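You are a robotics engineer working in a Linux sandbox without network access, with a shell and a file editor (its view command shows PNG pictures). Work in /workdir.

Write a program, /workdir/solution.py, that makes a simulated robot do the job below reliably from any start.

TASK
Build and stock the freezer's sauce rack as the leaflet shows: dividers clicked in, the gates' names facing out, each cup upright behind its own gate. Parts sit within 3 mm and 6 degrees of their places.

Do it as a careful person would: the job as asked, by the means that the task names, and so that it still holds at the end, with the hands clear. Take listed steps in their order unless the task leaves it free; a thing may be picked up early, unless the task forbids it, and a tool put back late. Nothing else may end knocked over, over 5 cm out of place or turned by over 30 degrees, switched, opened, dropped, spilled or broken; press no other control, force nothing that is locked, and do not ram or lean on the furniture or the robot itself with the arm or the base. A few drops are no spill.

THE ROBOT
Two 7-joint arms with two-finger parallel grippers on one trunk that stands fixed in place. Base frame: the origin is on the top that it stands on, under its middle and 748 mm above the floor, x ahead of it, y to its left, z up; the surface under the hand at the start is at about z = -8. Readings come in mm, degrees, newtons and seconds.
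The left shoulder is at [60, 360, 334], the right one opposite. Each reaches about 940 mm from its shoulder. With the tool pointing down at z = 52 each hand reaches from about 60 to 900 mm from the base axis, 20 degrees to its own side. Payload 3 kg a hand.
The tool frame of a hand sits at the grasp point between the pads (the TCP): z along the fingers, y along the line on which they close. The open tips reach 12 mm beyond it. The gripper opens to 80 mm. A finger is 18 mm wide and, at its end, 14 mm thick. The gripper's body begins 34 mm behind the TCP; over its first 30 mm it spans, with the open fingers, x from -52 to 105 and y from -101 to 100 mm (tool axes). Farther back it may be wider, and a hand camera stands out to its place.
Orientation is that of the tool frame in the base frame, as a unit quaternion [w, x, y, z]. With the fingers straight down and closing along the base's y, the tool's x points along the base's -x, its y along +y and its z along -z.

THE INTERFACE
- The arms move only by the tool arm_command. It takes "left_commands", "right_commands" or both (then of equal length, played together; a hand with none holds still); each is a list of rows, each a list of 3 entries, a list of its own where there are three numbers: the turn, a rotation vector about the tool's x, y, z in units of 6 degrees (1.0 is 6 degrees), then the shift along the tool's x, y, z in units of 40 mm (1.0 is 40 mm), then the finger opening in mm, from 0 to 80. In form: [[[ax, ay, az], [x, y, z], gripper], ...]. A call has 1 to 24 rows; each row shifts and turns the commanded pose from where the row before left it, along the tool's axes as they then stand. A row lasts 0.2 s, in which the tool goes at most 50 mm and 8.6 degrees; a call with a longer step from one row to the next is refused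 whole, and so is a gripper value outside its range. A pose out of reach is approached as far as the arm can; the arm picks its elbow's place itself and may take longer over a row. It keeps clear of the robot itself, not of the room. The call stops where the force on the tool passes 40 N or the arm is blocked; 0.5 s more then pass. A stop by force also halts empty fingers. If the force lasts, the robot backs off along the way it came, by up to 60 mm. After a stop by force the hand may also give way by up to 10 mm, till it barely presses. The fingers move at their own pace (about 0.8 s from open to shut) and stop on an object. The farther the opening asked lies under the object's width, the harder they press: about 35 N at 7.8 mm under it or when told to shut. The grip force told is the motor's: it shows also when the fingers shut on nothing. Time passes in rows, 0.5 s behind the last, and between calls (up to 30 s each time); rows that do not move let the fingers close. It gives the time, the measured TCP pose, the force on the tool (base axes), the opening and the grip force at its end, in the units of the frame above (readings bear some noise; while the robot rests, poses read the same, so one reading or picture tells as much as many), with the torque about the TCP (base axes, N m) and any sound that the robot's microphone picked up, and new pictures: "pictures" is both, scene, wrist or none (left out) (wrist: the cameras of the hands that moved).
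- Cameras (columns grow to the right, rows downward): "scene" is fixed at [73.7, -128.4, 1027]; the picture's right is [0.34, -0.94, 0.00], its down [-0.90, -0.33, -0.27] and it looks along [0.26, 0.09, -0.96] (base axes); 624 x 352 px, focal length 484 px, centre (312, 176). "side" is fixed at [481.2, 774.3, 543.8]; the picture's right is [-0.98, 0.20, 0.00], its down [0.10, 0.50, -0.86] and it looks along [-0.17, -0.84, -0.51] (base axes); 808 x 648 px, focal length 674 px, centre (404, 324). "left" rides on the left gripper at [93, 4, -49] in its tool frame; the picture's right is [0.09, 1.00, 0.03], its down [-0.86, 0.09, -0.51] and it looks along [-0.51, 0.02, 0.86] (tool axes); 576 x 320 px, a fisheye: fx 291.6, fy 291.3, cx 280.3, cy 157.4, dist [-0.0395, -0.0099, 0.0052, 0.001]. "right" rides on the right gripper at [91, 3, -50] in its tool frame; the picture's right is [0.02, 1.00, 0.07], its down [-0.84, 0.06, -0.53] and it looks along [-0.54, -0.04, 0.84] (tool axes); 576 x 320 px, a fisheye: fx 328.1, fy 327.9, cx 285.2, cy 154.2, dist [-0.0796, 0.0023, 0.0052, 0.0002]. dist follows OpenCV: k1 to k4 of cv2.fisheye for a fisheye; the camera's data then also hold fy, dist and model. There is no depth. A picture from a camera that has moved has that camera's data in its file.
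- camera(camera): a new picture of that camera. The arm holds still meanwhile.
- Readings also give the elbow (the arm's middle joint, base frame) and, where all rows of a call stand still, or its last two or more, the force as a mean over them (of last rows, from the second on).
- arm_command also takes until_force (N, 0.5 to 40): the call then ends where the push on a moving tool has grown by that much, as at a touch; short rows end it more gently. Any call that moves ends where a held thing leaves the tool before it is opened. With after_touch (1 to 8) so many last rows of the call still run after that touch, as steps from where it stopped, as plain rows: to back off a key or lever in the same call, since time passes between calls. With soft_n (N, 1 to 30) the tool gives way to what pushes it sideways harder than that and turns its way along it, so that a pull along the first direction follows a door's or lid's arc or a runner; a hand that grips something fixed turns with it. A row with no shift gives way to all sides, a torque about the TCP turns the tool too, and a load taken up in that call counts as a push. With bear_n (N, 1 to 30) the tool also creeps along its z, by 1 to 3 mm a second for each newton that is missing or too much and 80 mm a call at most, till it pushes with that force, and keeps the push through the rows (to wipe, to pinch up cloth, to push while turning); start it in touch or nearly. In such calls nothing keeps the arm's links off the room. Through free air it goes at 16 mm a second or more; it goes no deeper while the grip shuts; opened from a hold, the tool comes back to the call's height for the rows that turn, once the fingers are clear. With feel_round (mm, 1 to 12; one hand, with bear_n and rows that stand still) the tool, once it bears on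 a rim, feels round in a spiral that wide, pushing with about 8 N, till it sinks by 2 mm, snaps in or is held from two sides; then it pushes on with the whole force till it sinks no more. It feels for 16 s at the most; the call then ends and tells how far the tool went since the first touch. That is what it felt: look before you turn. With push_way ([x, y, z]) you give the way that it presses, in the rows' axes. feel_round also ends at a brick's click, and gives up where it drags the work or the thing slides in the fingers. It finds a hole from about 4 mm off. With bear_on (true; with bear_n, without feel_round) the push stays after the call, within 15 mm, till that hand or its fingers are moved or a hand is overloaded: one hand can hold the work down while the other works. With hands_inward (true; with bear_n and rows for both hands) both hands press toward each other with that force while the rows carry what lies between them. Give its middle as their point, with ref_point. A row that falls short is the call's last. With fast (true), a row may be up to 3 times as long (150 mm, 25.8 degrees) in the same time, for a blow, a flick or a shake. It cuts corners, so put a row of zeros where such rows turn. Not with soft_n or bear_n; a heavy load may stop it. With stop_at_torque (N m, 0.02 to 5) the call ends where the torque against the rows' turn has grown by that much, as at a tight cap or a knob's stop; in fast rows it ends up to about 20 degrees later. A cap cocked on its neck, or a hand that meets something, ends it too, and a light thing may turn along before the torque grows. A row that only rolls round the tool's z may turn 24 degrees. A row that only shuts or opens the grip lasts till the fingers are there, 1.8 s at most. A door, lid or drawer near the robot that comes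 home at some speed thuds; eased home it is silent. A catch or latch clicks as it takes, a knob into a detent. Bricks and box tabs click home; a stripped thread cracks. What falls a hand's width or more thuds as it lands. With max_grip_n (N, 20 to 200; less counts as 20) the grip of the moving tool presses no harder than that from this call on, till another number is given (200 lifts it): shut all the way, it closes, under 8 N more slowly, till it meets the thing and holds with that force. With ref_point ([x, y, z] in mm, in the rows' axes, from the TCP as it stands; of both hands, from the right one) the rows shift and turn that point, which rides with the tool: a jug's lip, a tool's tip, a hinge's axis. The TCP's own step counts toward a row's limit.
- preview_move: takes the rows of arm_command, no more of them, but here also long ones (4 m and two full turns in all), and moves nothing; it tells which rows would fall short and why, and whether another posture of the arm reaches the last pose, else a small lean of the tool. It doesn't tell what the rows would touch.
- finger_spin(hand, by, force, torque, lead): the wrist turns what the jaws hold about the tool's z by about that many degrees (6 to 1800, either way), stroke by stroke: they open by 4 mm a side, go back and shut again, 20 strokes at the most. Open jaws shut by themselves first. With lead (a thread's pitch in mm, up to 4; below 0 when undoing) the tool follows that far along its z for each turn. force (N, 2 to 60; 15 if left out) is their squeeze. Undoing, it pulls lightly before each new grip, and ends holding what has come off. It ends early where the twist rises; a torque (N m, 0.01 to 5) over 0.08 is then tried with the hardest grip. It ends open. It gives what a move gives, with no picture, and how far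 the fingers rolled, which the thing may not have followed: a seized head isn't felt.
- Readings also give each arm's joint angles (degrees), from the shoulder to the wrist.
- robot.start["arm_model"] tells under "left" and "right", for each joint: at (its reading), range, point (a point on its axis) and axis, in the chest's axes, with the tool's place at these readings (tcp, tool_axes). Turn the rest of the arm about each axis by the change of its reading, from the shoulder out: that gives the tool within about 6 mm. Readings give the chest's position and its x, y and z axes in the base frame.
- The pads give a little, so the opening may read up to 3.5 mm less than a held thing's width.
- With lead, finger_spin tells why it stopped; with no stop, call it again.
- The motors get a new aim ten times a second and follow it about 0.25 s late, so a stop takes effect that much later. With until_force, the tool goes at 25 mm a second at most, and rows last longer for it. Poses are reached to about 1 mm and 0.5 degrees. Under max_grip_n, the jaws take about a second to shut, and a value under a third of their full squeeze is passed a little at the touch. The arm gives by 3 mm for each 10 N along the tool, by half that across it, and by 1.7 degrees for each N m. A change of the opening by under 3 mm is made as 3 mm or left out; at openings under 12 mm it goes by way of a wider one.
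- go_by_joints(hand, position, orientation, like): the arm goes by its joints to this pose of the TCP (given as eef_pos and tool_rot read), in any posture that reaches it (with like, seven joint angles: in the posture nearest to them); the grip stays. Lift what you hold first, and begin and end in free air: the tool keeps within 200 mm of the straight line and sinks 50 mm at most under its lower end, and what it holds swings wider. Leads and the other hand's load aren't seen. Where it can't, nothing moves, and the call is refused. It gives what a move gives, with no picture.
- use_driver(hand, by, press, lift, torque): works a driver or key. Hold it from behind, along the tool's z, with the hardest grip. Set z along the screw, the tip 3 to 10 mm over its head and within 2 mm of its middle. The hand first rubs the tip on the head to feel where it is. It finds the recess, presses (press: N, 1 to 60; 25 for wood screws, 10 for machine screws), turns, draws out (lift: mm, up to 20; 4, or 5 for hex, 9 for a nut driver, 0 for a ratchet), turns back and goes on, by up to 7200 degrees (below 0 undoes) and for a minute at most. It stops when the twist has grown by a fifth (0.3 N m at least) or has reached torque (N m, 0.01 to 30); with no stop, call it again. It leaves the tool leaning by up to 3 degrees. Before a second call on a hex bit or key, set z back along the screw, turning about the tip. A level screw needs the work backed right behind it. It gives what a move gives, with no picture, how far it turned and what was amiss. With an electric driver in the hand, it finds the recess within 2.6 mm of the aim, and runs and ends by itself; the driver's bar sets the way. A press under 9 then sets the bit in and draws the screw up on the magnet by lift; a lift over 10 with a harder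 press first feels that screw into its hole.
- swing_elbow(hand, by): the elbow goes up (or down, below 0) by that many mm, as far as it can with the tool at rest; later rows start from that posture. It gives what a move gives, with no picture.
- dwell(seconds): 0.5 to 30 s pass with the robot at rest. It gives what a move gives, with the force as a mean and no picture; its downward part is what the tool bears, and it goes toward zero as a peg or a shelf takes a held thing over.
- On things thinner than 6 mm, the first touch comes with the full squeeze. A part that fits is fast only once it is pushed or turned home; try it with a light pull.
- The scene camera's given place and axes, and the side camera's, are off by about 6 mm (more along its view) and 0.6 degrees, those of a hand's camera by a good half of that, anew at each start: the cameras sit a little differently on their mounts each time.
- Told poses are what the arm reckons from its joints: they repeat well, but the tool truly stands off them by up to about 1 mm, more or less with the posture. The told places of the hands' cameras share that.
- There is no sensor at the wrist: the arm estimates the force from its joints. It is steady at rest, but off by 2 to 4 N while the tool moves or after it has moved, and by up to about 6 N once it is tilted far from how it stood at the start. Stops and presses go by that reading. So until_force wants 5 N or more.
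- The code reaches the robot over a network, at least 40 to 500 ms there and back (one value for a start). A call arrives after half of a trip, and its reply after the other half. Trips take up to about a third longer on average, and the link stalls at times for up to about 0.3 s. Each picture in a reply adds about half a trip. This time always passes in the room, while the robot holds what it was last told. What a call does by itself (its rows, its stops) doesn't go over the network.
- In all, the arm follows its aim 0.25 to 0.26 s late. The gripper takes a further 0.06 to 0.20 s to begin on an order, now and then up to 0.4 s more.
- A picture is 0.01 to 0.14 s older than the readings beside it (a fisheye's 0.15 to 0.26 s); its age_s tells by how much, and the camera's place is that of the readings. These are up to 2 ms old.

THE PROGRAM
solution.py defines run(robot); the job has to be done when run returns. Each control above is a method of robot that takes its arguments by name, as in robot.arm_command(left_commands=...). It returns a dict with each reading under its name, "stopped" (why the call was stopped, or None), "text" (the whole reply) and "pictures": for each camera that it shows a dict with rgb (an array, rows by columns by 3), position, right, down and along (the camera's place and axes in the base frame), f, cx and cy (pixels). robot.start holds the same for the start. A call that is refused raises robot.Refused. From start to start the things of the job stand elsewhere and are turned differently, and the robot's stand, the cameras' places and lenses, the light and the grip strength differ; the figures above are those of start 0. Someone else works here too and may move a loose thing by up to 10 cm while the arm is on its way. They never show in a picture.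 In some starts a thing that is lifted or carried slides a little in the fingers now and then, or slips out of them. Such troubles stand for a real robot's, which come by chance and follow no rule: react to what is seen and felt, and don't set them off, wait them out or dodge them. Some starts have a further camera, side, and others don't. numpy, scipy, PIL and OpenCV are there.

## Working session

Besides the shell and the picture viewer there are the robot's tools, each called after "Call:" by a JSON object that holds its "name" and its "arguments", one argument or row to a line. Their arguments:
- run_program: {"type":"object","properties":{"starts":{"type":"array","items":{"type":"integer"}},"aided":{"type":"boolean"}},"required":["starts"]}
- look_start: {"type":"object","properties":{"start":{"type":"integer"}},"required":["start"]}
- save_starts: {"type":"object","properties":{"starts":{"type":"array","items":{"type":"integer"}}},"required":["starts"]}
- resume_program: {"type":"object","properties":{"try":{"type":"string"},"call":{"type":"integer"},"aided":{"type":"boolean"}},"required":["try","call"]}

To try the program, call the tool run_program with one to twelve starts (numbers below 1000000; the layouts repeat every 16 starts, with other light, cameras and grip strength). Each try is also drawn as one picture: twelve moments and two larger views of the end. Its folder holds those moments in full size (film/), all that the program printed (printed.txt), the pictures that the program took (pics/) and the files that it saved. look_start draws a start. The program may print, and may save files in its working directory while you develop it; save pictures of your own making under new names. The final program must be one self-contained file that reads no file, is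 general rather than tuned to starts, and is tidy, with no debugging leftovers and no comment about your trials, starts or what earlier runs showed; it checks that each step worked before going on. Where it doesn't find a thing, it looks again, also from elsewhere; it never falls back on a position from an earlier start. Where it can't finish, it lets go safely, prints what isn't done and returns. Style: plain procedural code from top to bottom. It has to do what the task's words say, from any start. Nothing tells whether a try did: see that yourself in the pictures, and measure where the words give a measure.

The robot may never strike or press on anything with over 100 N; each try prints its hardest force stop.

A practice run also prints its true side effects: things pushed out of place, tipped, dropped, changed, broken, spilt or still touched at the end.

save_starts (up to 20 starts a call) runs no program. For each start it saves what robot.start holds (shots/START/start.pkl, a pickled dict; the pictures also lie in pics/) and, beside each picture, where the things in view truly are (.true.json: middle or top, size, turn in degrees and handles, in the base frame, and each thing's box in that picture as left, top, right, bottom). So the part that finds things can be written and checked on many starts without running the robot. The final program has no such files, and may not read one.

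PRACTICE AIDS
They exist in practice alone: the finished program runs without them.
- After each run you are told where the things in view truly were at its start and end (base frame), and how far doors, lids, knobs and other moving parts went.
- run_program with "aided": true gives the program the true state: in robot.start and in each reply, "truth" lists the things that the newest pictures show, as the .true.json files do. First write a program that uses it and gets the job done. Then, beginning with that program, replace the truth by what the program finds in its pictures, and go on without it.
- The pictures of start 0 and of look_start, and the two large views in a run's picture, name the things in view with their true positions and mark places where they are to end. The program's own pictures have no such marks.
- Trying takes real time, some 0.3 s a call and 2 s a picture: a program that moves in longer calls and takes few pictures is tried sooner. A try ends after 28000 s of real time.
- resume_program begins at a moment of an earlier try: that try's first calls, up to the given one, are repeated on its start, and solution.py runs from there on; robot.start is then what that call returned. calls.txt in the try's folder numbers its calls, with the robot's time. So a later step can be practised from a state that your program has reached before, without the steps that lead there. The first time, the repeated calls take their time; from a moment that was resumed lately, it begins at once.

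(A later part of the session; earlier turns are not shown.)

```bash
cd /workdir && ls && wc -l src/*.py && cat b.sh drop.sh && cat src/p0_head.py src/p1_cam.py src/p2_arm.py
```

```text
b.sh
ba0.py
chk.py
cups.py
drop.sh
ds.py
e1.py
e2.py
e3.py
ed.py
ev.py
fa.py
geo.py
inhand.py
kin.py
last.sh
lay.py
lg.sh
lib0.py
lib1.py
lib2.py
mkexp.py
mont.py
moved.py
pics
runs
shots
show.py
sol.py
solution.py
src
src_v1
src_v2
src_v3
src_v4
start0
t1.py
t10.py
t11.py
t12.py
t13.py
t14.py
t15.py
t16.py
t17.py
t18.py
t19.py
t2.py
t20.py
t21.py
t22.py
t23.py
t24.py
t25.py
t26.py
t27.py
t28.py
t29.py
t3.py
t30.py
t31.py
t4.py
t5.py
t6.py
t7.py
t8.py
t9.py
v
   32 src/aided_find.py
   59 src/dev.py
  172 src/p0_head.py
   68 src/p1_cam.py
  299 src/p2_arm.py
  122 src/p3_plate.py
   83 src/p3b_leaflet.py
  374 src/p4_find.py
  253 src/p5_grips.py
  333 src/p6_job.py
   10 src/setup.py
 1805 total
cd /workdir
python3 - "$@" <<'P'
import sys
mid=sys.argv[1:] or ['p3b_leaflet','p4_find']
s='\n\n\n'.join(open(f'/workdir/src/{f}.py').read().strip('\n') for f in ['p0_head','p1_cam','p2_arm','p3_plate',*mid,'p5_grips','p6_job'])+'\n'
open('/workdir/sol.py','w').write(s); open('/workdir/solution.py','w').write(s+open('/workdir/src/dev.py').read())
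P
python3 -m pyflakes sol.py 2>/dev/null; python3 -c "import sol"
cd /workdir; ./b.sh; sed -i "s/^_DROP = {}/_DROP = dict($1)/" solution.py
"""Builds and stocks the sauce rack: dividers, gates, back stops, then cups.

Lengths are in mm, angles in degrees. The rack's measures below are nominal; the true ones are these
times the scale that is measured on the plate's slots.
"""
from collections import Counter
from contextlib import suppress
from itertools import product

import cv2
import numpy as np
from scipy.optimize import least_squares, minimize
from scipy.spatial import cKDTree
from scipy.spatial.transform import Rotation

HANDS = ("left", "right")
SIDE = {"left": 1, "right": -1}
OTHER = {"left": "right", "right": "left"}
UP = np.array([0.0, 0.0, 1.0])

# The plate's frame: origin in the middle gate's slot, u toward the back, v to the left.
LANE = 63.0
CROSS_SLOTS_U = (0.0, 61.0, 116.4, 171.8)
DIVIDER_SLOTS_U = (26.7, 160.3)
CUPS_U = (30.5, 85.9, 141.3)
SLOTS = np.array([[u, v * LANE, 0] for u in CROSS_SLOTS_U for v in (1, 0, -1)]
                 + [[u, v * LANE, 0] for u in DIVIDER_SLOTS_U for v in (1.5, 0.5, -0.5, -1.5)])
SLOT_YAWS = np.array([90] * 12 + [0] * 8)

# The boards: the plate, and the holders in which the dividers and the short parts come.
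PLATE_THICKNESS = 13.3
PLATE_SIZE, LONG_HOLDER_SIZE, SHORT_HOLDER_SIZE = (212, 212), (192, 162), (220, 96)

# Length and height (without the tab) of the flat parts.
PANEL = {"divider": (200.5, 30.5), "gate": (51.5, 31.3), "stop": (51.5, 45.7)}
WALL, FOOT, TAB, TAB_LENGTH, BEVEL = 3.9, 9.5, 9.5, 28.0, 9.0
TAB_PLACE = {"divider": 66.8, "gate": 0.0, "stop": 0.0}
SAUCES = ("red", "yellow", "green")
DIVIDER_PITCH = 44.0
CUP_RADIUS, CUP_HEIGHT, LID_HEIGHT, LABEL_RADIUS = 26.7, 40.0, 6.0, 21.2
FAMILY = {"gate": "short", "stop": "short", "divider": "long", "cup": "round"}
SYMMETRY = {"gate": (0,), "stop": (0, 180), "divider": (0, 180), "cup": range(0, 360, 15)}

# The arm: links in their own frames, the joint ranges that are used, and the signs of the mirrored readings.
UPPER_ARM, FOREARM, WRIST = np.array([[82.5, 0, 316], [-82.5, 0, 384], [-88, 0, 207]])
JOINT_MIN = np.array([-164, -99, -164, 6, -112, -33, -209])
JOINT_MAX = np.array([164, 99, 164, 174, 112, 179, 119])
REST = np.array([-8.0, -28, 0, 140, 0, 68, -8])
JOINT_SIGN = {"left": np.array([-1, 1, -1, 1, -1, 1, -1]), "right": np.ones(7)}
FINGER_TIP, FINGER_WIDTH, LEAST_OPENING = 12.0, 18.0, 12.0

# How far below a part's top the fingers reach, and how much wider than the part they open to take it over.
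PANEL_DEPTH, CUP_DEPTH, PASSING_ROOM = 23.0, 7.5, 18.0

state = {}


class Unfinished(Exception):
    """A step that could not be done."""


class Lost(Exception):
    """The part isn't in or under the hand that is named."""


# ---------------------------------------------------------------- geometry

def turn(axis, degrees):
    """Rotation matrices about axis 0, 1 or 2."""
    angle = np.radians(degrees)
    i, j = (axis + 1) % 3, (axis + 2) % 3
    matrix = np.zeros(np.shape(angle) + (3, 3))
    matrix[..., axis, axis] = 1
    matrix[..., i, i] = matrix[..., j, j] = np.cos(angle)
    matrix[..., j, i] = np.sin(angle)
    matrix[..., i, j] = -np.sin(angle)
    return matrix


def norm(vectors):
    return np.linalg.norm(vectors, axis=-1)


def wrap(degrees, period=360):
    return (degrees + period / 2) % period - period / 2


def heading(yaw):
    return turn(2, yaw)[..., 0]


def yaw_of(vector):
    return np.degrees(np.arctan2(vector[1], vector[0]))


def tool_down(yaw, lean=0.0):
    """The tool with its fingers down, leaning toward the heading along which its camera looks."""
    return turn(2, yaw) @ turn(1, 180.0 - lean)


def upright(yaw):
    """The axes of a part that stands along a heading."""
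    return turn(2, yaw) @ turn(0, 90)


def stands(axes):
    return axes[..., 2, 1] > 0.975


def on_plate(u, v, height=0.0):
    return state["origin"] + state["scale"] * turn(2, state["yaw"]) @ [u, v, height]


def table_z():
    return state["origin"][2] - state["scale"] * PLATE_THICKNESS


# ---------------------------------------------------------------- parts, seats and boards
#
# A part is a dict with kind, colour, position and axes; y points to its top. A cup's origin is the middle of its
# lid. A flat part's is the middle of its foot, with x along it and z out of the face that bears the name.
# A board is the middle of its top, its yaw and its size.

def name_of(part):
    return f"{part['colour']} {part['kind']}"


def pose_of(part):
    return part["position"], part["axes"]


def tub_radius(depth):
    return 25.0 - 0.1 * depth


def over_tab(kind, x):
    return np.abs(np.abs(x) - TAB_PLACE[kind]) < TAB_LENGTH / 2


def body_points(part):
    """Points that cover a part."""
    if part["kind"] == "cup":
        profile = [(radius, -depth, 0) for depth in (0, CUP_HEIGHT) for radius in (6, 14, 21)]
        profile += [(CUP_RADIUS if depth <= LID_HEIGHT else tub_radius(depth), -depth, 0) for depth in (0, 6, 15, 27)]
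        points = (profile @ turn(1, np.arange(0, 360, 15))).reshape(-1, 3)
    else:
        length, height = PANEL[part["kind"]]
        x, y, z = np.meshgrid(np.linspace(-length / 2, length / 2, round(length / 5)),
                              np.r_[-TAB, np.linspace(0, height, 6)], (-WALL / 2, WALL / 2))
        points = np.stack([x, y, z], -1)[(y >= 0) | over_tab(part["kind"], x)]
    return part["position"] + state["scale"] * points @ part["axes"].T


def seat_pose(seat):
    return (on_plate(seat["u"], seat["v"], CUP_HEIGHT * (seat["kind"] == "cup")),
            upright(state["yaw"] - 90 * (seat["kind"] != "divider")))


def loose_parts():
    return [part for part in state["parts"] if not any(seat["part"] is part for seat in state["seats"])]


def on_board(points, board):
    middle, yaw, size = board
    return (np.abs((points - middle) @ turn(2, yaw))[..., :2] < state["scale"] * np.array(size) / 2).all(-1)


def board_points():
    """Points that cover the boards, a little under their tops."""
    unit = level_grid(np.zeros(3), 0.5, 0.5, 0.05).reshape(-1, 3)
    return np.vstack([middle - 4 * UP + state["scale"] * (unit * (*size, 0)) @ turn(2, yaw).T
                      for middle, yaw, size in state["boards"]])
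# ---------------------------------------------------------------- cameras

def lens_gain(view, angle):
    return np.polyval([*view["dist"][::-1], 1], angle ** 2)


def project(view, points):
    """Pixels of points that are given in the base frame."""
    local = (points - view["position"]) @ view["axes"].T
    radius = np.hypot(local[..., 0], local[..., 1]) + 1e-9
    angle = np.minimum(np.arctan2(radius, local[..., 2]), 1.5)
    spread = (angle * lens_gain(view, angle) if view.get("model") == "fisheye" else np.tan(angle)) / radius
    return [view["cx"], view["cy"]] + local[..., :2] * spread[..., None] * [view["f"], view.get("fy", view["f"])]


def unproject(view, pixels, z):
    """The points at height z that these pixels show."""
    flat = (pixels - [view["cx"], view["cy"]]) / [view["f"], view.get("fy", view["f"])]
    radius = norm(flat)[..., None] + 1e-9
    angle = np.arctan(radius)
    if view.get("model") == "fisheye":
        for _ in range(15):
            angle = radius / lens_gain(view, angle)
    rays = np.concatenate([flat / radius * np.sin(angle), np.cos(angle)], -1) @ view["axes"]
    return view["position"] + rays * (z - view["position"][2]) / rays[..., 2:]


def in_picture(view, pixels, distance=0):
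    """Which pixels lie in the picture, with nothing known in the way up to that distance."""
    return cv2.remap(view["clear"], pixels.astype(np.float32), None, cv2.INTER_NEAREST) > distance


def colours_at(view, points):
    """The picture's colours at a two-dimensional array of points."""
    pixels = project(view, points).astype(np.float32)
    return cv2.remap(view["rgb"], pixels, None, cv2.INTER_LINEAR, borderMode=cv2.BORDER_REPLICATE)


def level_grid(middle, half_x, half_y, step):
    x, y = np.meshgrid(np.arange(-half_x, half_x + step / 2, step),
                       np.arange(-half_y, half_y + step / 2, step), indexing="ij")
    return middle + np.stack([x, y, np.zeros_like(x)], -1)


def remount(view, error):
    """The view with its camera shifted (error[:3]) and turned (error[3:]) in its own axes."""
    axes = Rotation.from_rotvec(error[3:], degrees=True).as_matrix().T @ view["axes"]
    return dict(view, position=view["position"] + error[:3] @ view["axes"], axes=axes)


def as_view(hand, picture):
    view = remount(dict(picture, camera=hand, rgb=picture["rgb"].astype(np.float32),
                        position=np.array(picture["position"], float),
                        axes=np.array([picture["right"], picture["down"], picture["along"]], float),
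                        clear=np.full(picture["rgb"].shape[:2], 1e4, np.float32), tints={}), state["mount"][hand])
    position, axes = measured_pose(hand)
    for side in (1, -1):
        for out, ahead in ((7, 3), (16, -14)):
            finger = project(view, position + axes @ [0, side * (opening(hand) / 2 + out), ahead])
            cv2.circle(view["clear"], finger.astype(int).tolist(), 45, 0, -1)
    return view


def take_view(robot, hand):
    robot.dwell(seconds=0.5)
    return as_view(hand, robot.camera(camera=hand)["pictures"][hand])


# ---------------------------------------------------------------- the arms' model

def link_frames(hand, joints):
    """Origin and axes of shoulder, upper arm, elbow, wrist and tool."""
    q = np.moveaxis(joints * JOINT_SIGN[hand], -1, 0)
    shoulder = state["shoulder"][hand]
    first = turn(2, q[0])
    upper = first @ turn(1, q[1]) @ turn(2, q[2])
    elbow = shoulder + upper @ UPPER_ARM
    lower = upper @ turn(1, q[3])
    wrist = elbow + lower @ FOREARM
    rolled = lower @ turn(2, q[4])
    bent = rolled @ turn(1, q[5])
    return [(shoulder, first), (shoulder, upper), (elbow, lower), (wrist, rolled),
            (wrist + bent @ WRIST, bent @ turn(2, q[6]))]


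def postures(hand, position, axes):
    """All joint angles that give a tool pose, in small steps of the last joint."""
    last = np.arange(JOINT_MIN[6], JOINT_MAX[6], 2.0) * JOINT_SIGN[hand][6]
    q7 = np.tile(last, 2)
    bent = axes @ turn(2, -q7)
    span = position - bent @ WRIST - state["shoulder"][hand]
    a, b = norm(UPPER_ARM), norm(FOREARM)
    offset = np.arctan2(UPPER_ARM[0], UPPER_ARM[2]) - np.arctan2(FOREARM[0], FOREARM[2])
    with np.errstate(invalid="ignore"):
        q4 = np.degrees(np.arccos((norm(span) ** 2 - a * a - b * b) / (2 * a * b)) + offset)
        before = turn(1, -q4) @ UPPER_ARM + FOREARM
        after = np.einsum("nij,ni->nj", bent, span)
        q5 = np.degrees(np.arcsin(-after[:, 1] / before[:, 0]))
        q5[len(last):] = wrap(180 - q5[len(last):])
        q6 = wrap(np.degrees(np.arctan2(before[:, 0] * np.cos(np.radians(q5)), before[:, 2])
                             - np.arctan2(after[:, 0], after[:, 2])))
        upper = bent @ turn(1, -q6) @ turn(2, -q5) @ turn(1, -q4)
        found = []
        for sign in (1, -1):
            first_three = np.degrees([np.arctan2(sign * upper[:, 1, 2], sign * upper[:, 0, 2]),
                                      sign * np.arccos(upper[:, 2, 2]),
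                                      np.arctan2(sign * upper[:, 2, 1], -sign * upper[:, 2, 0])])
            found.append(np.column_stack([*first_three, q4, q5, q6, q7]) * JOINT_SIGN[hand])
    joints = np.vstack(found)
    return joints[joint_margins(joints).min(1) > 2.5]


def joint_margins(joints):
    return np.minimum(joints - JOINT_MIN, JOINT_MAX - joints)


def awkwardness(joints):
    """Grows near the joints' ends and as the elbow or forearm rolls out of the arm's plane."""
    tight = np.maximum(0, 1 - joint_margins(joints) / [40, 40, 40, 12, 15, 18, 30])
    return 20 * (tight ** 2).sum(-1) + (joints / 90) ** 2 @ [2, 8, 5, 0, 4, 0, 0]


# Spheres (link, centre, radius) that cover the right arm; the outer ones are those of wrist and hand.
SPHERES = ([(0, (0, y, 0), 66) for y in (-55, 55)] + [(1, (0, 0, z), 60) for z in (130, 220)]
           + [(2, (0, y, 0), 66) for y in (-45, 45)]
           + [(3, centre, 58) for centre in ((0, 0, -290), (0, 20, -200), (0, 65, -100), (0, 70, 0), (0, 0, 0))]
           + [(4, (0, 0, z), 50) for z in (-235, -180, -130)] + [(4, (42, y, -130), 32) for y in (-42, 42)]
           + [(4, (0, y, -62), 36) for y in (-72, -36, 0, 36, 72)] + [(4, (-30, 0, -70), 28)]
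           + [(4, (93, 0, -58), 24), (4, (0, -35, -8), 20), (4, (0, 35, -8), 20)])
RADII = np.array([radius for _, _, radius in SPHERES])
OUTER = np.array([link == 4 or link == 3 and centre[2] == 0 for link, centre, _ in SPHERES])


def sphere_centres(hand, joints):
    frames = link_frames(hand, joints)
    mirror = np.array([1, -SIDE[hand], 1])
    return np.stack([frames[link][0] + frames[link][1] @ (mirror * centre) for link, centre, _ in SPHERES], -2)


def gap_to_post(points, top, radius):
    offset = points - top
    offset[..., 2] = np.maximum(offset[..., 2], 0)
    return norm(offset) - radius


def clearance(hand, joints, travelling=True):
    """How far postures stay from the room, the leaflet and the robot; travelling, also from the work."""
    centres, radii, outer = sphere_centres(hand, joints), RADII, OUTER
    if travelling and is_holding(hand):
        position, axes = link_frames(hand, joints)[4]
        load = position[:, None] + state["held"]["corners"] @ np.swapaxes(axes, 1, 2)
        centres = np.concatenate([centres, load], 1)
        radii = np.r_[RADII, np.zeros(load.shape[1])]
        outer = np.r_[OUTER, np.ones(load.shape[1], bool)]
    other = sphere_centres(OTHER[hand], waiting_posture(OTHER[hand]))
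    gaps = [gap_to_leaflet(centres) - 5 * travelling, 680 - np.abs(centres[..., 1]), centres[..., 0] + 140,
            gap_to_post(centres, [15, 0, 80], 65), gap_to_post(centres, [-30, 0, 900], 40),
            gap_to_post(centres, state["shoulder"][OTHER[hand]], 80),
            (norm(centres[:, :, None] - other) - RADII).min(-1) - 31]
    if travelling:
        gaps.append(centres[..., 2] - state["clutter_z"])
    gap = (np.minimum.reduce(gaps) - radii).min(-1)
    own = np.minimum(gap_to_post(centres[:, outer], state["shoulder"][hand], 70),
                     (norm(centres[:, outer, None] - centres[:, None, :4]) - RADII[:4]).min(-1) - 10)
    return np.minimum(gap, (own - radii[outer]).min(-1))


def gap_to_feet(points):
    return np.minimum(*[gap_to_post(points, state["shoulder"][hand], 90) for hand in HANDS])


def gap_to_leaflet(points):
    """The distance to the leaflet or to the wall behind it."""
    foot, yaw, tilt, width = state["leaflet"]
    x, y, z = np.moveaxis((points - foot) @ turn(2, yaw), -1, 0)
    cosine, sine, _ = heading(tilt)
    before = np.maximum(z * cosine - x * sine, z - 0.72 * width * sine)
    return np.minimum(np.hypot(np.maximum(before, 0), np.maximum(np.abs(y) - width / 2, 0)), 195 - x)


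def free_legs(hand, starts, ends, least):
    """Which straight joint moves keep that much clearance."""
    starts, ends = np.broadcast_arrays(np.atleast_2d(starts), np.atleast_2d(ends))
    free = np.ones(len(starts), bool)
    for part in (1, 0.5, 0.25, 0.75, *np.arange(0.03, 1, 0.06)):
        if free.any():
            free[free] = clearance(hand, starts[free] + part * (ends - starts)[free]) >= least
    return free


def joint_route(hand, start, goal):
    """Postures to pass on the way to the goal, the goal included; None where no way is found."""
    least = min(0, clearance(hand, np.array([start, goal])).min() - 2)
    if free_legs(hand, start, goal, least)[0]:
        return [goal]
    random = np.random.default_rng(0)
    for spread in (10, 20, 40):
        vias = start + random.uniform(0, 1, (500, 1)) * (goal - start) + random.normal(0, spread, (500, 7))
        vias = np.clip(vias, JOINT_MIN + 4, JOINT_MAX - 4)
        vias = vias[link_frames(hand, vias)[4][1][:, 2, 2] < -0.75]
        vias = vias[np.argsort(norm(vias - start) + norm(vias - goal))]
        first, last = free_legs(hand, start, vias, least), free_legs(hand, goal, vias, least)
        if (first & last).any():
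            return [vias[first & last][0], goal]
        for via in vias[first][:30]:
            onward = vias[last][free_legs(hand, via, vias[last], least)]
            if len(onward):
                return [via, onward[0], goal]
    return None


def ranked_ways(options):
    """Options (cost, hand, high pose, low pose or None) with the arm's cost and a posture added, best first."""
    ways = []
    for extra, hand, high, low in options:
        joints, costs = usable_postures(hand, high, True)
        if low is not None and len(joints):
            below, below_costs = usable_postures(hand, low, False)
            change = joints[:, None] - below
            change[..., 0] += 0.9 * change[..., 2]
            change[..., 2] *= 0.3
            costs = costs + (below_costs + (norm(change) / 30) ** 4).min(1, initial=np.inf)
        costs = costs + norm(joints - joint_angles(hand)) / 100
        for branch in (joints[:, 4] < -70, np.abs(joints[:, 4]) <= 70, joints[:, 4] > 70):
            if branch.any() and costs[branch].min() < 150:
                ways.append((extra + costs[branch].min(), hand, high, low, joints[branch][costs[branch].argmin()]))
    return sorted(ways, key=lambda way: way[0])


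def usable_postures(hand, pose, travelling):
    joints = postures(hand, *pose)
    gaps = clearance(hand, joints, travelling)
    costs = awkwardness(joints) + 0.4 * np.maximum(0, 25 - gaps)
    return joints[gaps > 0], costs[gaps > 0]


# ---------------------------------------------------------------- moving

def joint_angles(hand):
    return np.array(state["reading"][hand + "_joint angles"], float)


def measured_pose(hand):
    w, x, y, z = state["reading"][hand + "_tool_rot"]
    return np.array(state["reading"][hand + "_eef_pos"], float), Rotation.from_quat([x, y, z, w]).as_matrix()


def opening(hand):
    return state["reading"][hand + "_opening"]


def is_holding(hand):
    return bool(state["held"]) and state["held"]["hand"] == hand


def as_wide(measured, width):
    return abs(measured - width) < min(6, 0.7 * width)


def note_reply(hand, reply, aim):
    """Keeps a move's readings, and makes sure that a held part is still there. Tells whether the move went through."""
    state["reading"] = reply
    state["heard"] += str(reply.get("heard", ""))
    through = not reply["stopped"] and "out of reach" not in reply["text"]
    state["aim"][hand] = aim if through else measured_pose(hand)
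    for holder in filter(is_holding, HANDS):
        if not as_wide(opening(holder), state["held"]["width"]) or "left the tool" in reply["text"]:
            state["held"] = None
            raise Lost(holder)
    return through


def rows_between(start, goal, grip, step):
    shift = goal[0] - start[0]
    spin = Rotation.from_matrix(start[1].T @ goal[1]).as_rotvec(degrees=True)
    count = int(max(1, np.ceil(norm(shift) / step), np.ceil(norm(spin) / 6)))
    rows = []
    for index in range(count):
        axes = start[1] @ Rotation.from_rotvec(spin * index / count, degrees=True).as_matrix()
        rows.append([(spin / count / 6).tolist(), (shift @ axes / count / 40).tolist(), float(grip)])
    return rows


def move(robot, hand, position=None, axes=None, grip=None, step=20, **options):
    """Moves the tool in a straight line, step mm a row. Tells whether it went without a stop."""
    start = state["aim"][hand]
    goal = (start[0] if position is None else position, start[1] if axes is None else axes)
    if grip is not None:
        state["grip"][hand] = grip
    rows = rows_between(start, goal, state["grip"][hand], step)
    return all(note_reply(hand, robot.arm_command(**{hand + "_commands": rows[first:first + 24]}, **options), goal)
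               for first in range(0, len(rows), 24))


def go_to_posture(robot, hand, joints):
    position, axes = link_frames(hand, joints)[4]
    x, y, z, w = Rotation.from_matrix(axes).as_quat().tolist()
    reply = robot.go_by_joints(hand=hand, position=position.tolist(), orientation=[w, x, y, z], like=joints.tolist())
    return note_reply(hand, reply, (position, axes))


def travel(robot, hand, goal):
    """Brings the arm to a posture, in pieces along which the tool goes nearly straight."""
    here = joint_angles(hand)
    route = joint_route(hand, here, goal)
    if route is None:
        return False
    while route:
        track = link_frames(hand, np.linspace(here, route[0], 9))[4][0]
        bulge = norm(track - np.linspace(track[0], track[-1], 9)).max()
        if bulge < 120 and track[:, 2].min() > track[[0, -1], 2].min() - 30:
            try:
                if not go_to_posture(robot, hand, route[0]):
                    return False
                here = route.pop(0)
                continue
            except robot.Refused:
                if norm(route[0] - here) < 15:
                    return False
        route.insert(0, (here + route[0]) / 2)
    return True


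def approach(robot, ways, grip=None):
    """Goes to the high pose of the first way whose low pose the arm can go on to; gives its hand and poses."""
    tried = []
    for _, hand, high, low, joints in ways:
        if tried.count(hand) == 5:
            continue
        tried.append(hand)
        park(robot, OTHER[hand])
        if grip not in (None, state["grip"][hand]):
            move(robot, hand, grip=grip)
        if not travel(robot, hand, joints):
            continue
        if low is None or "short" not in robot.preview_move(
                **{hand + "_commands": rows_between(high, low, state["grip"][hand], 20)})["text"]:
            return hand, high, low
    return None


def waiting_posture(hand):
    """Where an arm stays while the other one moves: at rest, unless it holds a part out to it."""
    return state["held"].get("offer", REST) if is_holding(hand) else REST


def park(robot, hand):
    if np.abs(joint_angles(hand) - waiting_posture(hand)).max() > 5 and not travel(robot, hand, waiting_posture(hand)):
        raise Unfinished(f"the {hand} arm can't get out of the way")


def view_pose(hand, target, distance, yaw, slant):
    """The tool pose from which the hand's camera sees a target along a heading, slant degrees off the vertical."""
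    place, along = state["camera_on_tool"][hand]
    axes = tool_down(yaw, slant - np.degrees(np.arctan2(-along[0], along[2])))
    return target - axes @ (place + distance * along), axes


def look(robot, hands, target, distance, yaw, slant):
    """A list with a view of the target along about this heading; an empty one where no hand gets there."""
    options = [(back / 8 + steeper + abs(aside) / 2, hand,
                view_pose(hand, target, distance + back, yaw + aside, slant - steeper), None)
               for hand in hands for aside in (0, -25, 25) for back in (0, 50, 100) for steeper in (0, 8)]
    chosen = approach(robot, ranked_ways(options), None if state["held"] else 80)
    return [take_view(robot, chosen[0])] if chosen else []
```

```bash
cd /workdir && cat src/p6_job.py
```

```text
# ---------------------------------------------------------------- picking up

def rise(robot, hand, height):
    for _ in range(3):
        position = state["aim"][hand][0]
        if position[2] < height:
            move(robot, hand, np.r_[position[:2], height], step=15)


def close_on(robot, hand, part, hold):
    """Shuts the fingers; tells whether they have met something as wide as the part."""
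    move(robot, hand, grip=0, max_grip_n=20 if part["kind"] == "cup" else 200)
    return as_wide(opening(hand), grip_width(part, hold))


def count_held(hand, part, hold):
    points = (body_points(part) - hold[0]) @ hold[1]
    corners = points[(points @ (np.indices((2, 2, 2)).reshape(3, 8) - 0.5)).argmax(0)]
    state["held"] = dict(hand=hand, part=part, hold=hold, width=opening(hand), corners=corners)


def held():
    return state["held"]["hand"], state["held"]["part"], state["held"]["hold"]


def let_go(robot, hand):
    if is_holding(hand):
        state["held"] = None
    move(robot, hand, grip=np.clip(opening(hand) + 6, LEAST_OPENING, 80))


def withdraw(robot, hand):
    """Opens the fingers a little, and takes them away from the other hand and from the work."""
    let_go(robot, hand)
    if norm(measured_pose("left")[0] - measured_pose("right")[0]) < 110:
        move(robot, hand, *backed_off(state["aim"][hand]), step=10)
    rise(robot, hand, state["clutter_z"] + 60)


def measure_cup(robot, hand, cup, heights):
    """Looks at the cup under the hand from these heights, and corrects its position."""
    views = []
    for height in heights:
        move(robot, hand, np.r_[state["aim"][hand][0][:2], height])
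        views.append(take_view(robot, hand))
        spots = level_grid(cup["position"] - state["scale"] * CUP_HEIGHT * UP, 6, 6, 2).reshape(-1, 3)
        seen = spot_standing(views, "cup", cup["colour"], spots)[0]
        if seen["score"] < 0.42 or norm(seen["position"] - cup["position"]) > 8:
            raise Lost(hand)
    cup["position"] = sharpen(views, seen)["position"]


def pick_up(robot, part, hand, above, hold):
    """Takes the part that the hand stands over, and lifts it."""
    move(robot, hand, grip=roomy_opening(part, hold))
    if part["kind"] == "cup" and stands(part["axes"]):
        offset = hold[0] - part["position"]
        measure_cup(robot, hand, part, (above[0][2], hold[0][2] + 22))
        hold = (part["position"] + offset, hold[1])
    if part["kind"] == "cup" or stands(part["axes"]):
        move(robot, hand, hold[0], step=5, until_force=9)
    elif move(robot, hand, hold[0] + 8 * UP, step=5, until_force=9):
        if not move(robot, hand, hold[0] - 8 * UP, step=1.2, until_force=6):
            move(robot, hand, measured_pose(hand)[0] + 0.5 * UP)
        hold = (np.r_[hold[0][:2], min(hold[0][2], measured_pose(hand)[0][2])], hold[1])
    if measured_pose(hand)[0][2] > hold[0][2] + 5 or not close_on(robot, hand, part, hold):
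        state["misses"].append(hold)
        raise Lost(hand)
    count_held(hand, part, hold)
    move(robot, hand, hold[0] + 15 * UP, step=4)
    rise(robot, hand, above[0][2])


def hand_over(robot, seat):
    """Passes the held part to the other hand, in a hold that suits the seat, if that hand gets hold of it."""
    giver, part, hold = held()
    taker = OTHER[giver]
    ways = passing_ways(giver, part, hold, seat)
    if not (ways and approach(robot, meeting_ways(giver, hold, ways[0][1]))):
        return
    second = ways[0][1]
    taking = carried(second, hold, measured_pose(giver))
    wide = min(80, grip_width(part, second) + PASSING_ROOM)
    state["held"]["offer"] = joint_angles(giver)
    if (approach(robot, ranked_ways([(0, taker, backed_off(taking), None)]), wide)
            and move(robot, taker, *taking, step=5, until_force=10) and close_on(robot, taker, part, second)):
        count_held(taker, part, second)
    free = OTHER[state["held"]["hand"]]
    withdraw(robot, free)
    park(robot, free)
    state["held"].pop("offer", None)


# ---------------------------------------------------------------- setting down

def lower_till_touch(robot, hand, spot, clear_z):
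    """Goes over the spot, at clear_z at least, and down to it; gives the height at which the held part bears."""
    if "snap" not in state["heard"]:
        rise(robot, hand, clear_z)
        move(robot, hand, np.r_[spot[:2], state["aim"][hand][0][2]], until_force=8)
        move(robot, hand, spot, step=3.5, until_force=8)
    return measured_pose(hand)[0][2]


def feel_into_slots(robot, hand, home, yaw, tries):
    """Lowers the held part at its place, then at places round it, till its tabs sink into the slots."""
    tab = state["scale"] * TAB
    first = lower_till_touch(robot, hand, home, home[2])
    if first < home[2] + tab / 2:
        return True
    # The part may have slid in the fingers, so the height of the top is felt beside the slots.
    inward = np.sign((on_plate(90, 0) - home) @ heading(yaw + 90)) * heading(yaw + 90)
    top = lower_till_touch(robot, hand, home + 5 * inward, first + tab + 4)
    offsets = [(along, across, 0) for along in np.arange(-6, 6.1, 2) for across in (0, -1.4, 1.4, -2.8, 2.8)]
    for offset in sorted(offsets, key=lambda offset: np.hypot(offset[0], 2 * offset[1]))[:tries]:
        spot = home + turn(2, yaw) @ offset
        height = lower_till_touch(robot, hand, spot, top + 5)
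        if abs(top - height - tab) < 3.5 or height < home[2] + 3 or "snap" in state["heard"]:
            return True
        if height < top - tab:
            # What was taken for the top was a neighbour's edge.
            return tries > 3 and feel_into_slots(robot, hand, spot, yaw, tries - 3)
    return False


def press_home(robot, hand, click):
    """Presses the held part down; where it is to click, ever harder till it does."""
    bearing = measured_pose(hand)[0]
    for push in (7, 9.5, 11.5) if click else (4,):
        move(robot, hand, bearing - push * UP, step=1.5)
        if "snap" in state["heard"]:
            break
    move(robot, hand, measured_pose(hand)[0] - UP, step=3)
    return not click or "snap" in state["heard"]


def feel_cup_down(robot, hand, home):
    """Lowers the held cup; where it bears early, on a neighbour's rim or a wall, a little beside its place."""
    height = lower_till_touch(robot, hand, home - UP, home[2])
    for yaw in (0, 180, 90, 270):
        if height > home[2] + 3:
            height = lower_till_touch(robot, hand, home - UP + 1.5 * heading(state["yaw"] + yaw), height + 4)
    return height < home[2] + CUP_DEPTH


def set_down(robot, ways, tries, click=False):
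    """Stands the held part where one of the ways ends and, once it sits there, lets go. Tells whether it did."""
    hand, part, hold = held()
    chosen = approach(robot, ways)
    if not chosen:
        return False
    _, above, home = chosen
    position, axes = carried(pose_of(part), hold, home)
    state["heard"] = ""
    if part["kind"] == "cup":
        sits = feel_cup_down(robot, hand, home[0])
    else:
        sits = feel_into_slots(robot, hand, home[0], yaw_of(axes[:, 0]), tries) and press_home(robot, hand, click)
    if sits:
        let_go(robot, hand)
        part.update(position=position, axes=axes)
        if part["kind"] == "cup":
            measure_cup(robot, hand, part, (home[0][2] + 22, above[0][2]))
    rise(robot, hand, above[0][2])
    return sits


def lay_down(robot):
    """Lays the held part on the table; where there is no way to an empty patch, on what lies under it."""
    hand = state["held"]["hand"]
    approach(robot, laying_ways(*held()))
    move(robot, hand, np.r_[state["aim"][hand][0][:2], table_z()], step=3, until_force=7)
    withdraw(robot, hand)


# ---------------------------------------------------------------- the job

def plan_seats(lanes):
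    """Where the parts go on the plate, in the leaflet's order."""
    lanes = [(sauce, count, v * LANE) for (sauce, count), v in zip(lanes, (1, 0, -1))]
    seats = [("divider", "white", np.mean(DIVIDER_SLOTS_U), v * LANE) for v in (-1.5, -0.5, 0.5, 1.5)]
    seats += [("gate", sauce, 0, v) for sauce, _, v in lanes]
    seats += [("stop", "black", CROSS_SLOTS_U[count], v) for _, count, v in lanes]
    seats += [("cup", sauce, u, v) for sauce, count, v in sorted(lanes, key=lambda lane: abs(lane[2]))
              for u in CUPS_U[:count]]
    return [dict(kind=kind, colour=colour, u=u, v=v, part=None, leeway=1.8) for kind, colour, u, v in seats]


def seat_held_part(robot, seat):
    """Tries to put the held part into the seat, looking for the plate again where it doesn't go in at once."""
    hand, part, hold = held()
    for tries in (9, 25):
        ways = seating_ways(hand, part, hold, seat)
        if not ways:
            break
        if set_down(robot, ways, tries, part["kind"] == "divider"):
            if norm(part["position"] - seat_pose(seat)[0]) < seat["leeway"]:
                seat["part"] = part
            seat["leeway"] += 0.4
            return True
        follow_plate(robot, [hand])
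    return False


def bring(robot, part, seat, holds, onward_ways):
    """Takes the part, and brings it into the seat or else a step nearer to it. Tells whether there was a way to try."""
    chosen = approach(robot, picking_ways(part, holds(part), onward_ways, seat))
    if not chosen:
        return False
    dbg("BRING", name_of(part), holds.__name__[:4], onward_ways and onward_ways.__name__[:4], chosen[0][0])
    place = pose_of(part)
    try:
        pick_up(robot, part, *chosen)
        if onward_ways is seating_ways and stands(place[1]) and not on_board(place[0], state["boards"][0]):
            state["handy_places"].append((part["kind"], place))
        if onward_ways is passing_ways:
            hand_over(robot, seat)
        if not (onward_ways and (seat_held_part(robot, seat) or set_down(robot, standing_ways(*held(), seat), 25))):
            hand = state["held"]["hand"]
            lay_down(robot)
            find_again(robot, part, measured_pose(hand)[0])
    except Lost as lost:
        near = measured_pose(lost.args[0])[0]
        withdraw(robot, lost.args[0])
        find_again(robot, part, near)
    return True


def slide_clear(robot, part):
    """Slides a lying part that the fingers can't get round to where they can. Tells whether there was a way to try."""
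    ways, shift = sliding_ways(part)
    chosen = approach(robot, ways, 0)
    if not chosen:
        return False
    dbg("BRING", name_of(part), "slide", shift)
    hand, _, touching = chosen
    move(robot, hand, touching[0] - 8 * UP, step=3, until_force=6)
    move(robot, hand, measured_pose(hand)[0] - 2 * UP)
    move(robot, hand, state["aim"][hand][0] + shift, step=3, until_force=15)
    withdraw(robot, hand)
    find_again(robot, part, touching[0] + shift)
    return True


def next_steps(stage):
    """What could be done for the stage's empty seats: for fallen parts first, then seat by seat."""
    rescues, steps = [], []
    for seat in stage:
        parts = [part for part in loose_parts() if name_of(part) == name_of(seat) and not seat["part"]]
        parts.sort(key=lambda part: norm(part["position"] - seat_pose(seat)[0]))
        for plan in ((fallen_holds, seating_ways), (fallen_holds, passing_ways), (fallen_holds, None), (rough_holds, None)):
            rescues += [(part, seat, *plan) for part in parts if not stands(part["axes"])]
        for plan in ((seating_holds, seating_ways), (fetching_holds, standing_ways), (fetching_holds, seating_ways)):
            steps += [(part, seat, *plan) for part in parts if stands(part["axes"])]
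    return rescues + steps


def check_seats(robot, seats):
    """Looks at the rack; a part that doesn't show in its seat, or a gate whose name faces in, counts as loose again."""
    follow_plate(robot, HANDS)
    seats = [seat for seat in seats if seat["kind"] != "divider"]
    views = [view for v, yaw, slant in ((40, -20, 38), (-40, 20, 38), (0, 0, 10)) if seats
             for view in look(robot, HANDS, on_plate(np.mean([seat["u"] for seat in seats]), v, 15), 230,
                              state["yaw"] + yaw, slant)]
    for seat in seats:
        part = seat["part"]
        position, axes = seat_pose(seat)
        seen = [among_others(view, part) for view in views]
        dbg("CHECK", name_of(seat), likeness(seen, seat["kind"], seat["colour"], position[None], axes[None]), seat["kind"] == "gate" and name_evidence(views, part))
        if likeness(seen, seat["kind"], seat["colour"], position[None], axes[None])[0] < 0.6:
            seat["part"] = None
            find_again(robot, part, position)
            if stands(part["axes"]) and norm(part["position"] - position) < 2.7:
                seat["part"] = part
        elif seat["kind"] == "gate" and name_evidence(views, part) < -0.5:
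            face_by_name(robot, [], part)
        if seat["kind"] == "gate" and part["axes"][:, 2] @ axes[:, 2] < 0:
            seat["part"] = None


def fill_seats(robot, kind):
    stage = [seat for seat in state["seats"] if seat["kind"] == kind]
    for _ in range(len(stage) + 20):
        if all(seat["part"] for seat in stage):
            check_seats(robot, stage)
        if all(seat["part"] for seat in stage):
            return
        fallen = [part for part in loose_parts() if part["kind"] == kind and not stands(part["axes"])]
        if not (any(bring(robot, *step) for step in next_steps(stage)) or any(slide_clear(robot, part) for part in fallen)):
            raise Unfinished(f"a {kind} is out of reach")
    raise Unfinished(f"the {kind}s don't go into place")


def begin(robot):
    start = robot.start
    state.clear()
    state.update(reading=start, heard="", held=None, clutter_z=80.0, leaflet=(np.array([450.0, 0, 0]), 0, 60, 450),
                 seats=[], boards=[], handy_places=[], misses=[],
                 mount={}, aim={}, grip={}, shoulder={}, camera_on_tool={})
    for hand in HANDS:
        position, axes = state["aim"][hand] = measured_pose(hand)
        picture = start["pictures"][hand]
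        state["camera_on_tool"][hand] = ((picture["position"] - position) @ axes, picture["along"] @ axes)
        state["shoulder"][hand] = np.add(start["chest position"], start["arm_model"][hand]["point"][0])
        state["mount"][hand], state["grip"][hand] = np.zeros(6), 80
    for hand in HANDS:
        position = state["aim"][hand][0]
        move(robot, hand, np.array([min(position[0], 540), position[1], 380]), step=40)
    park(robot, "right")


def do_job(robot):
    begin(robot)
    find_leaflet(robot)
    find_plate(robot)
    calibrate(robot)
    state["seats"] = plan_seats(read_leaflet(robot))
    find_parts(robot)
    for kind in ("divider", "gate", "stop", "cup"):
        fill_seats(robot, kind)


def run(robot):
    try:
        do_job(robot)
    except (Unfinished, robot.Refused) as reason:
        missing = ", ".join(name_of(seat) for seat in state["seats"] if not seat["part"])
        print(f"Not done: {reason}. Not in the rack: {missing or 'all parts'}.")
    with suppress(Unfinished, Lost, robot.Refused):
        if state["held"]:
            lay_down(robot)
        for hand in HANDS:
            park(robot, hand)
```

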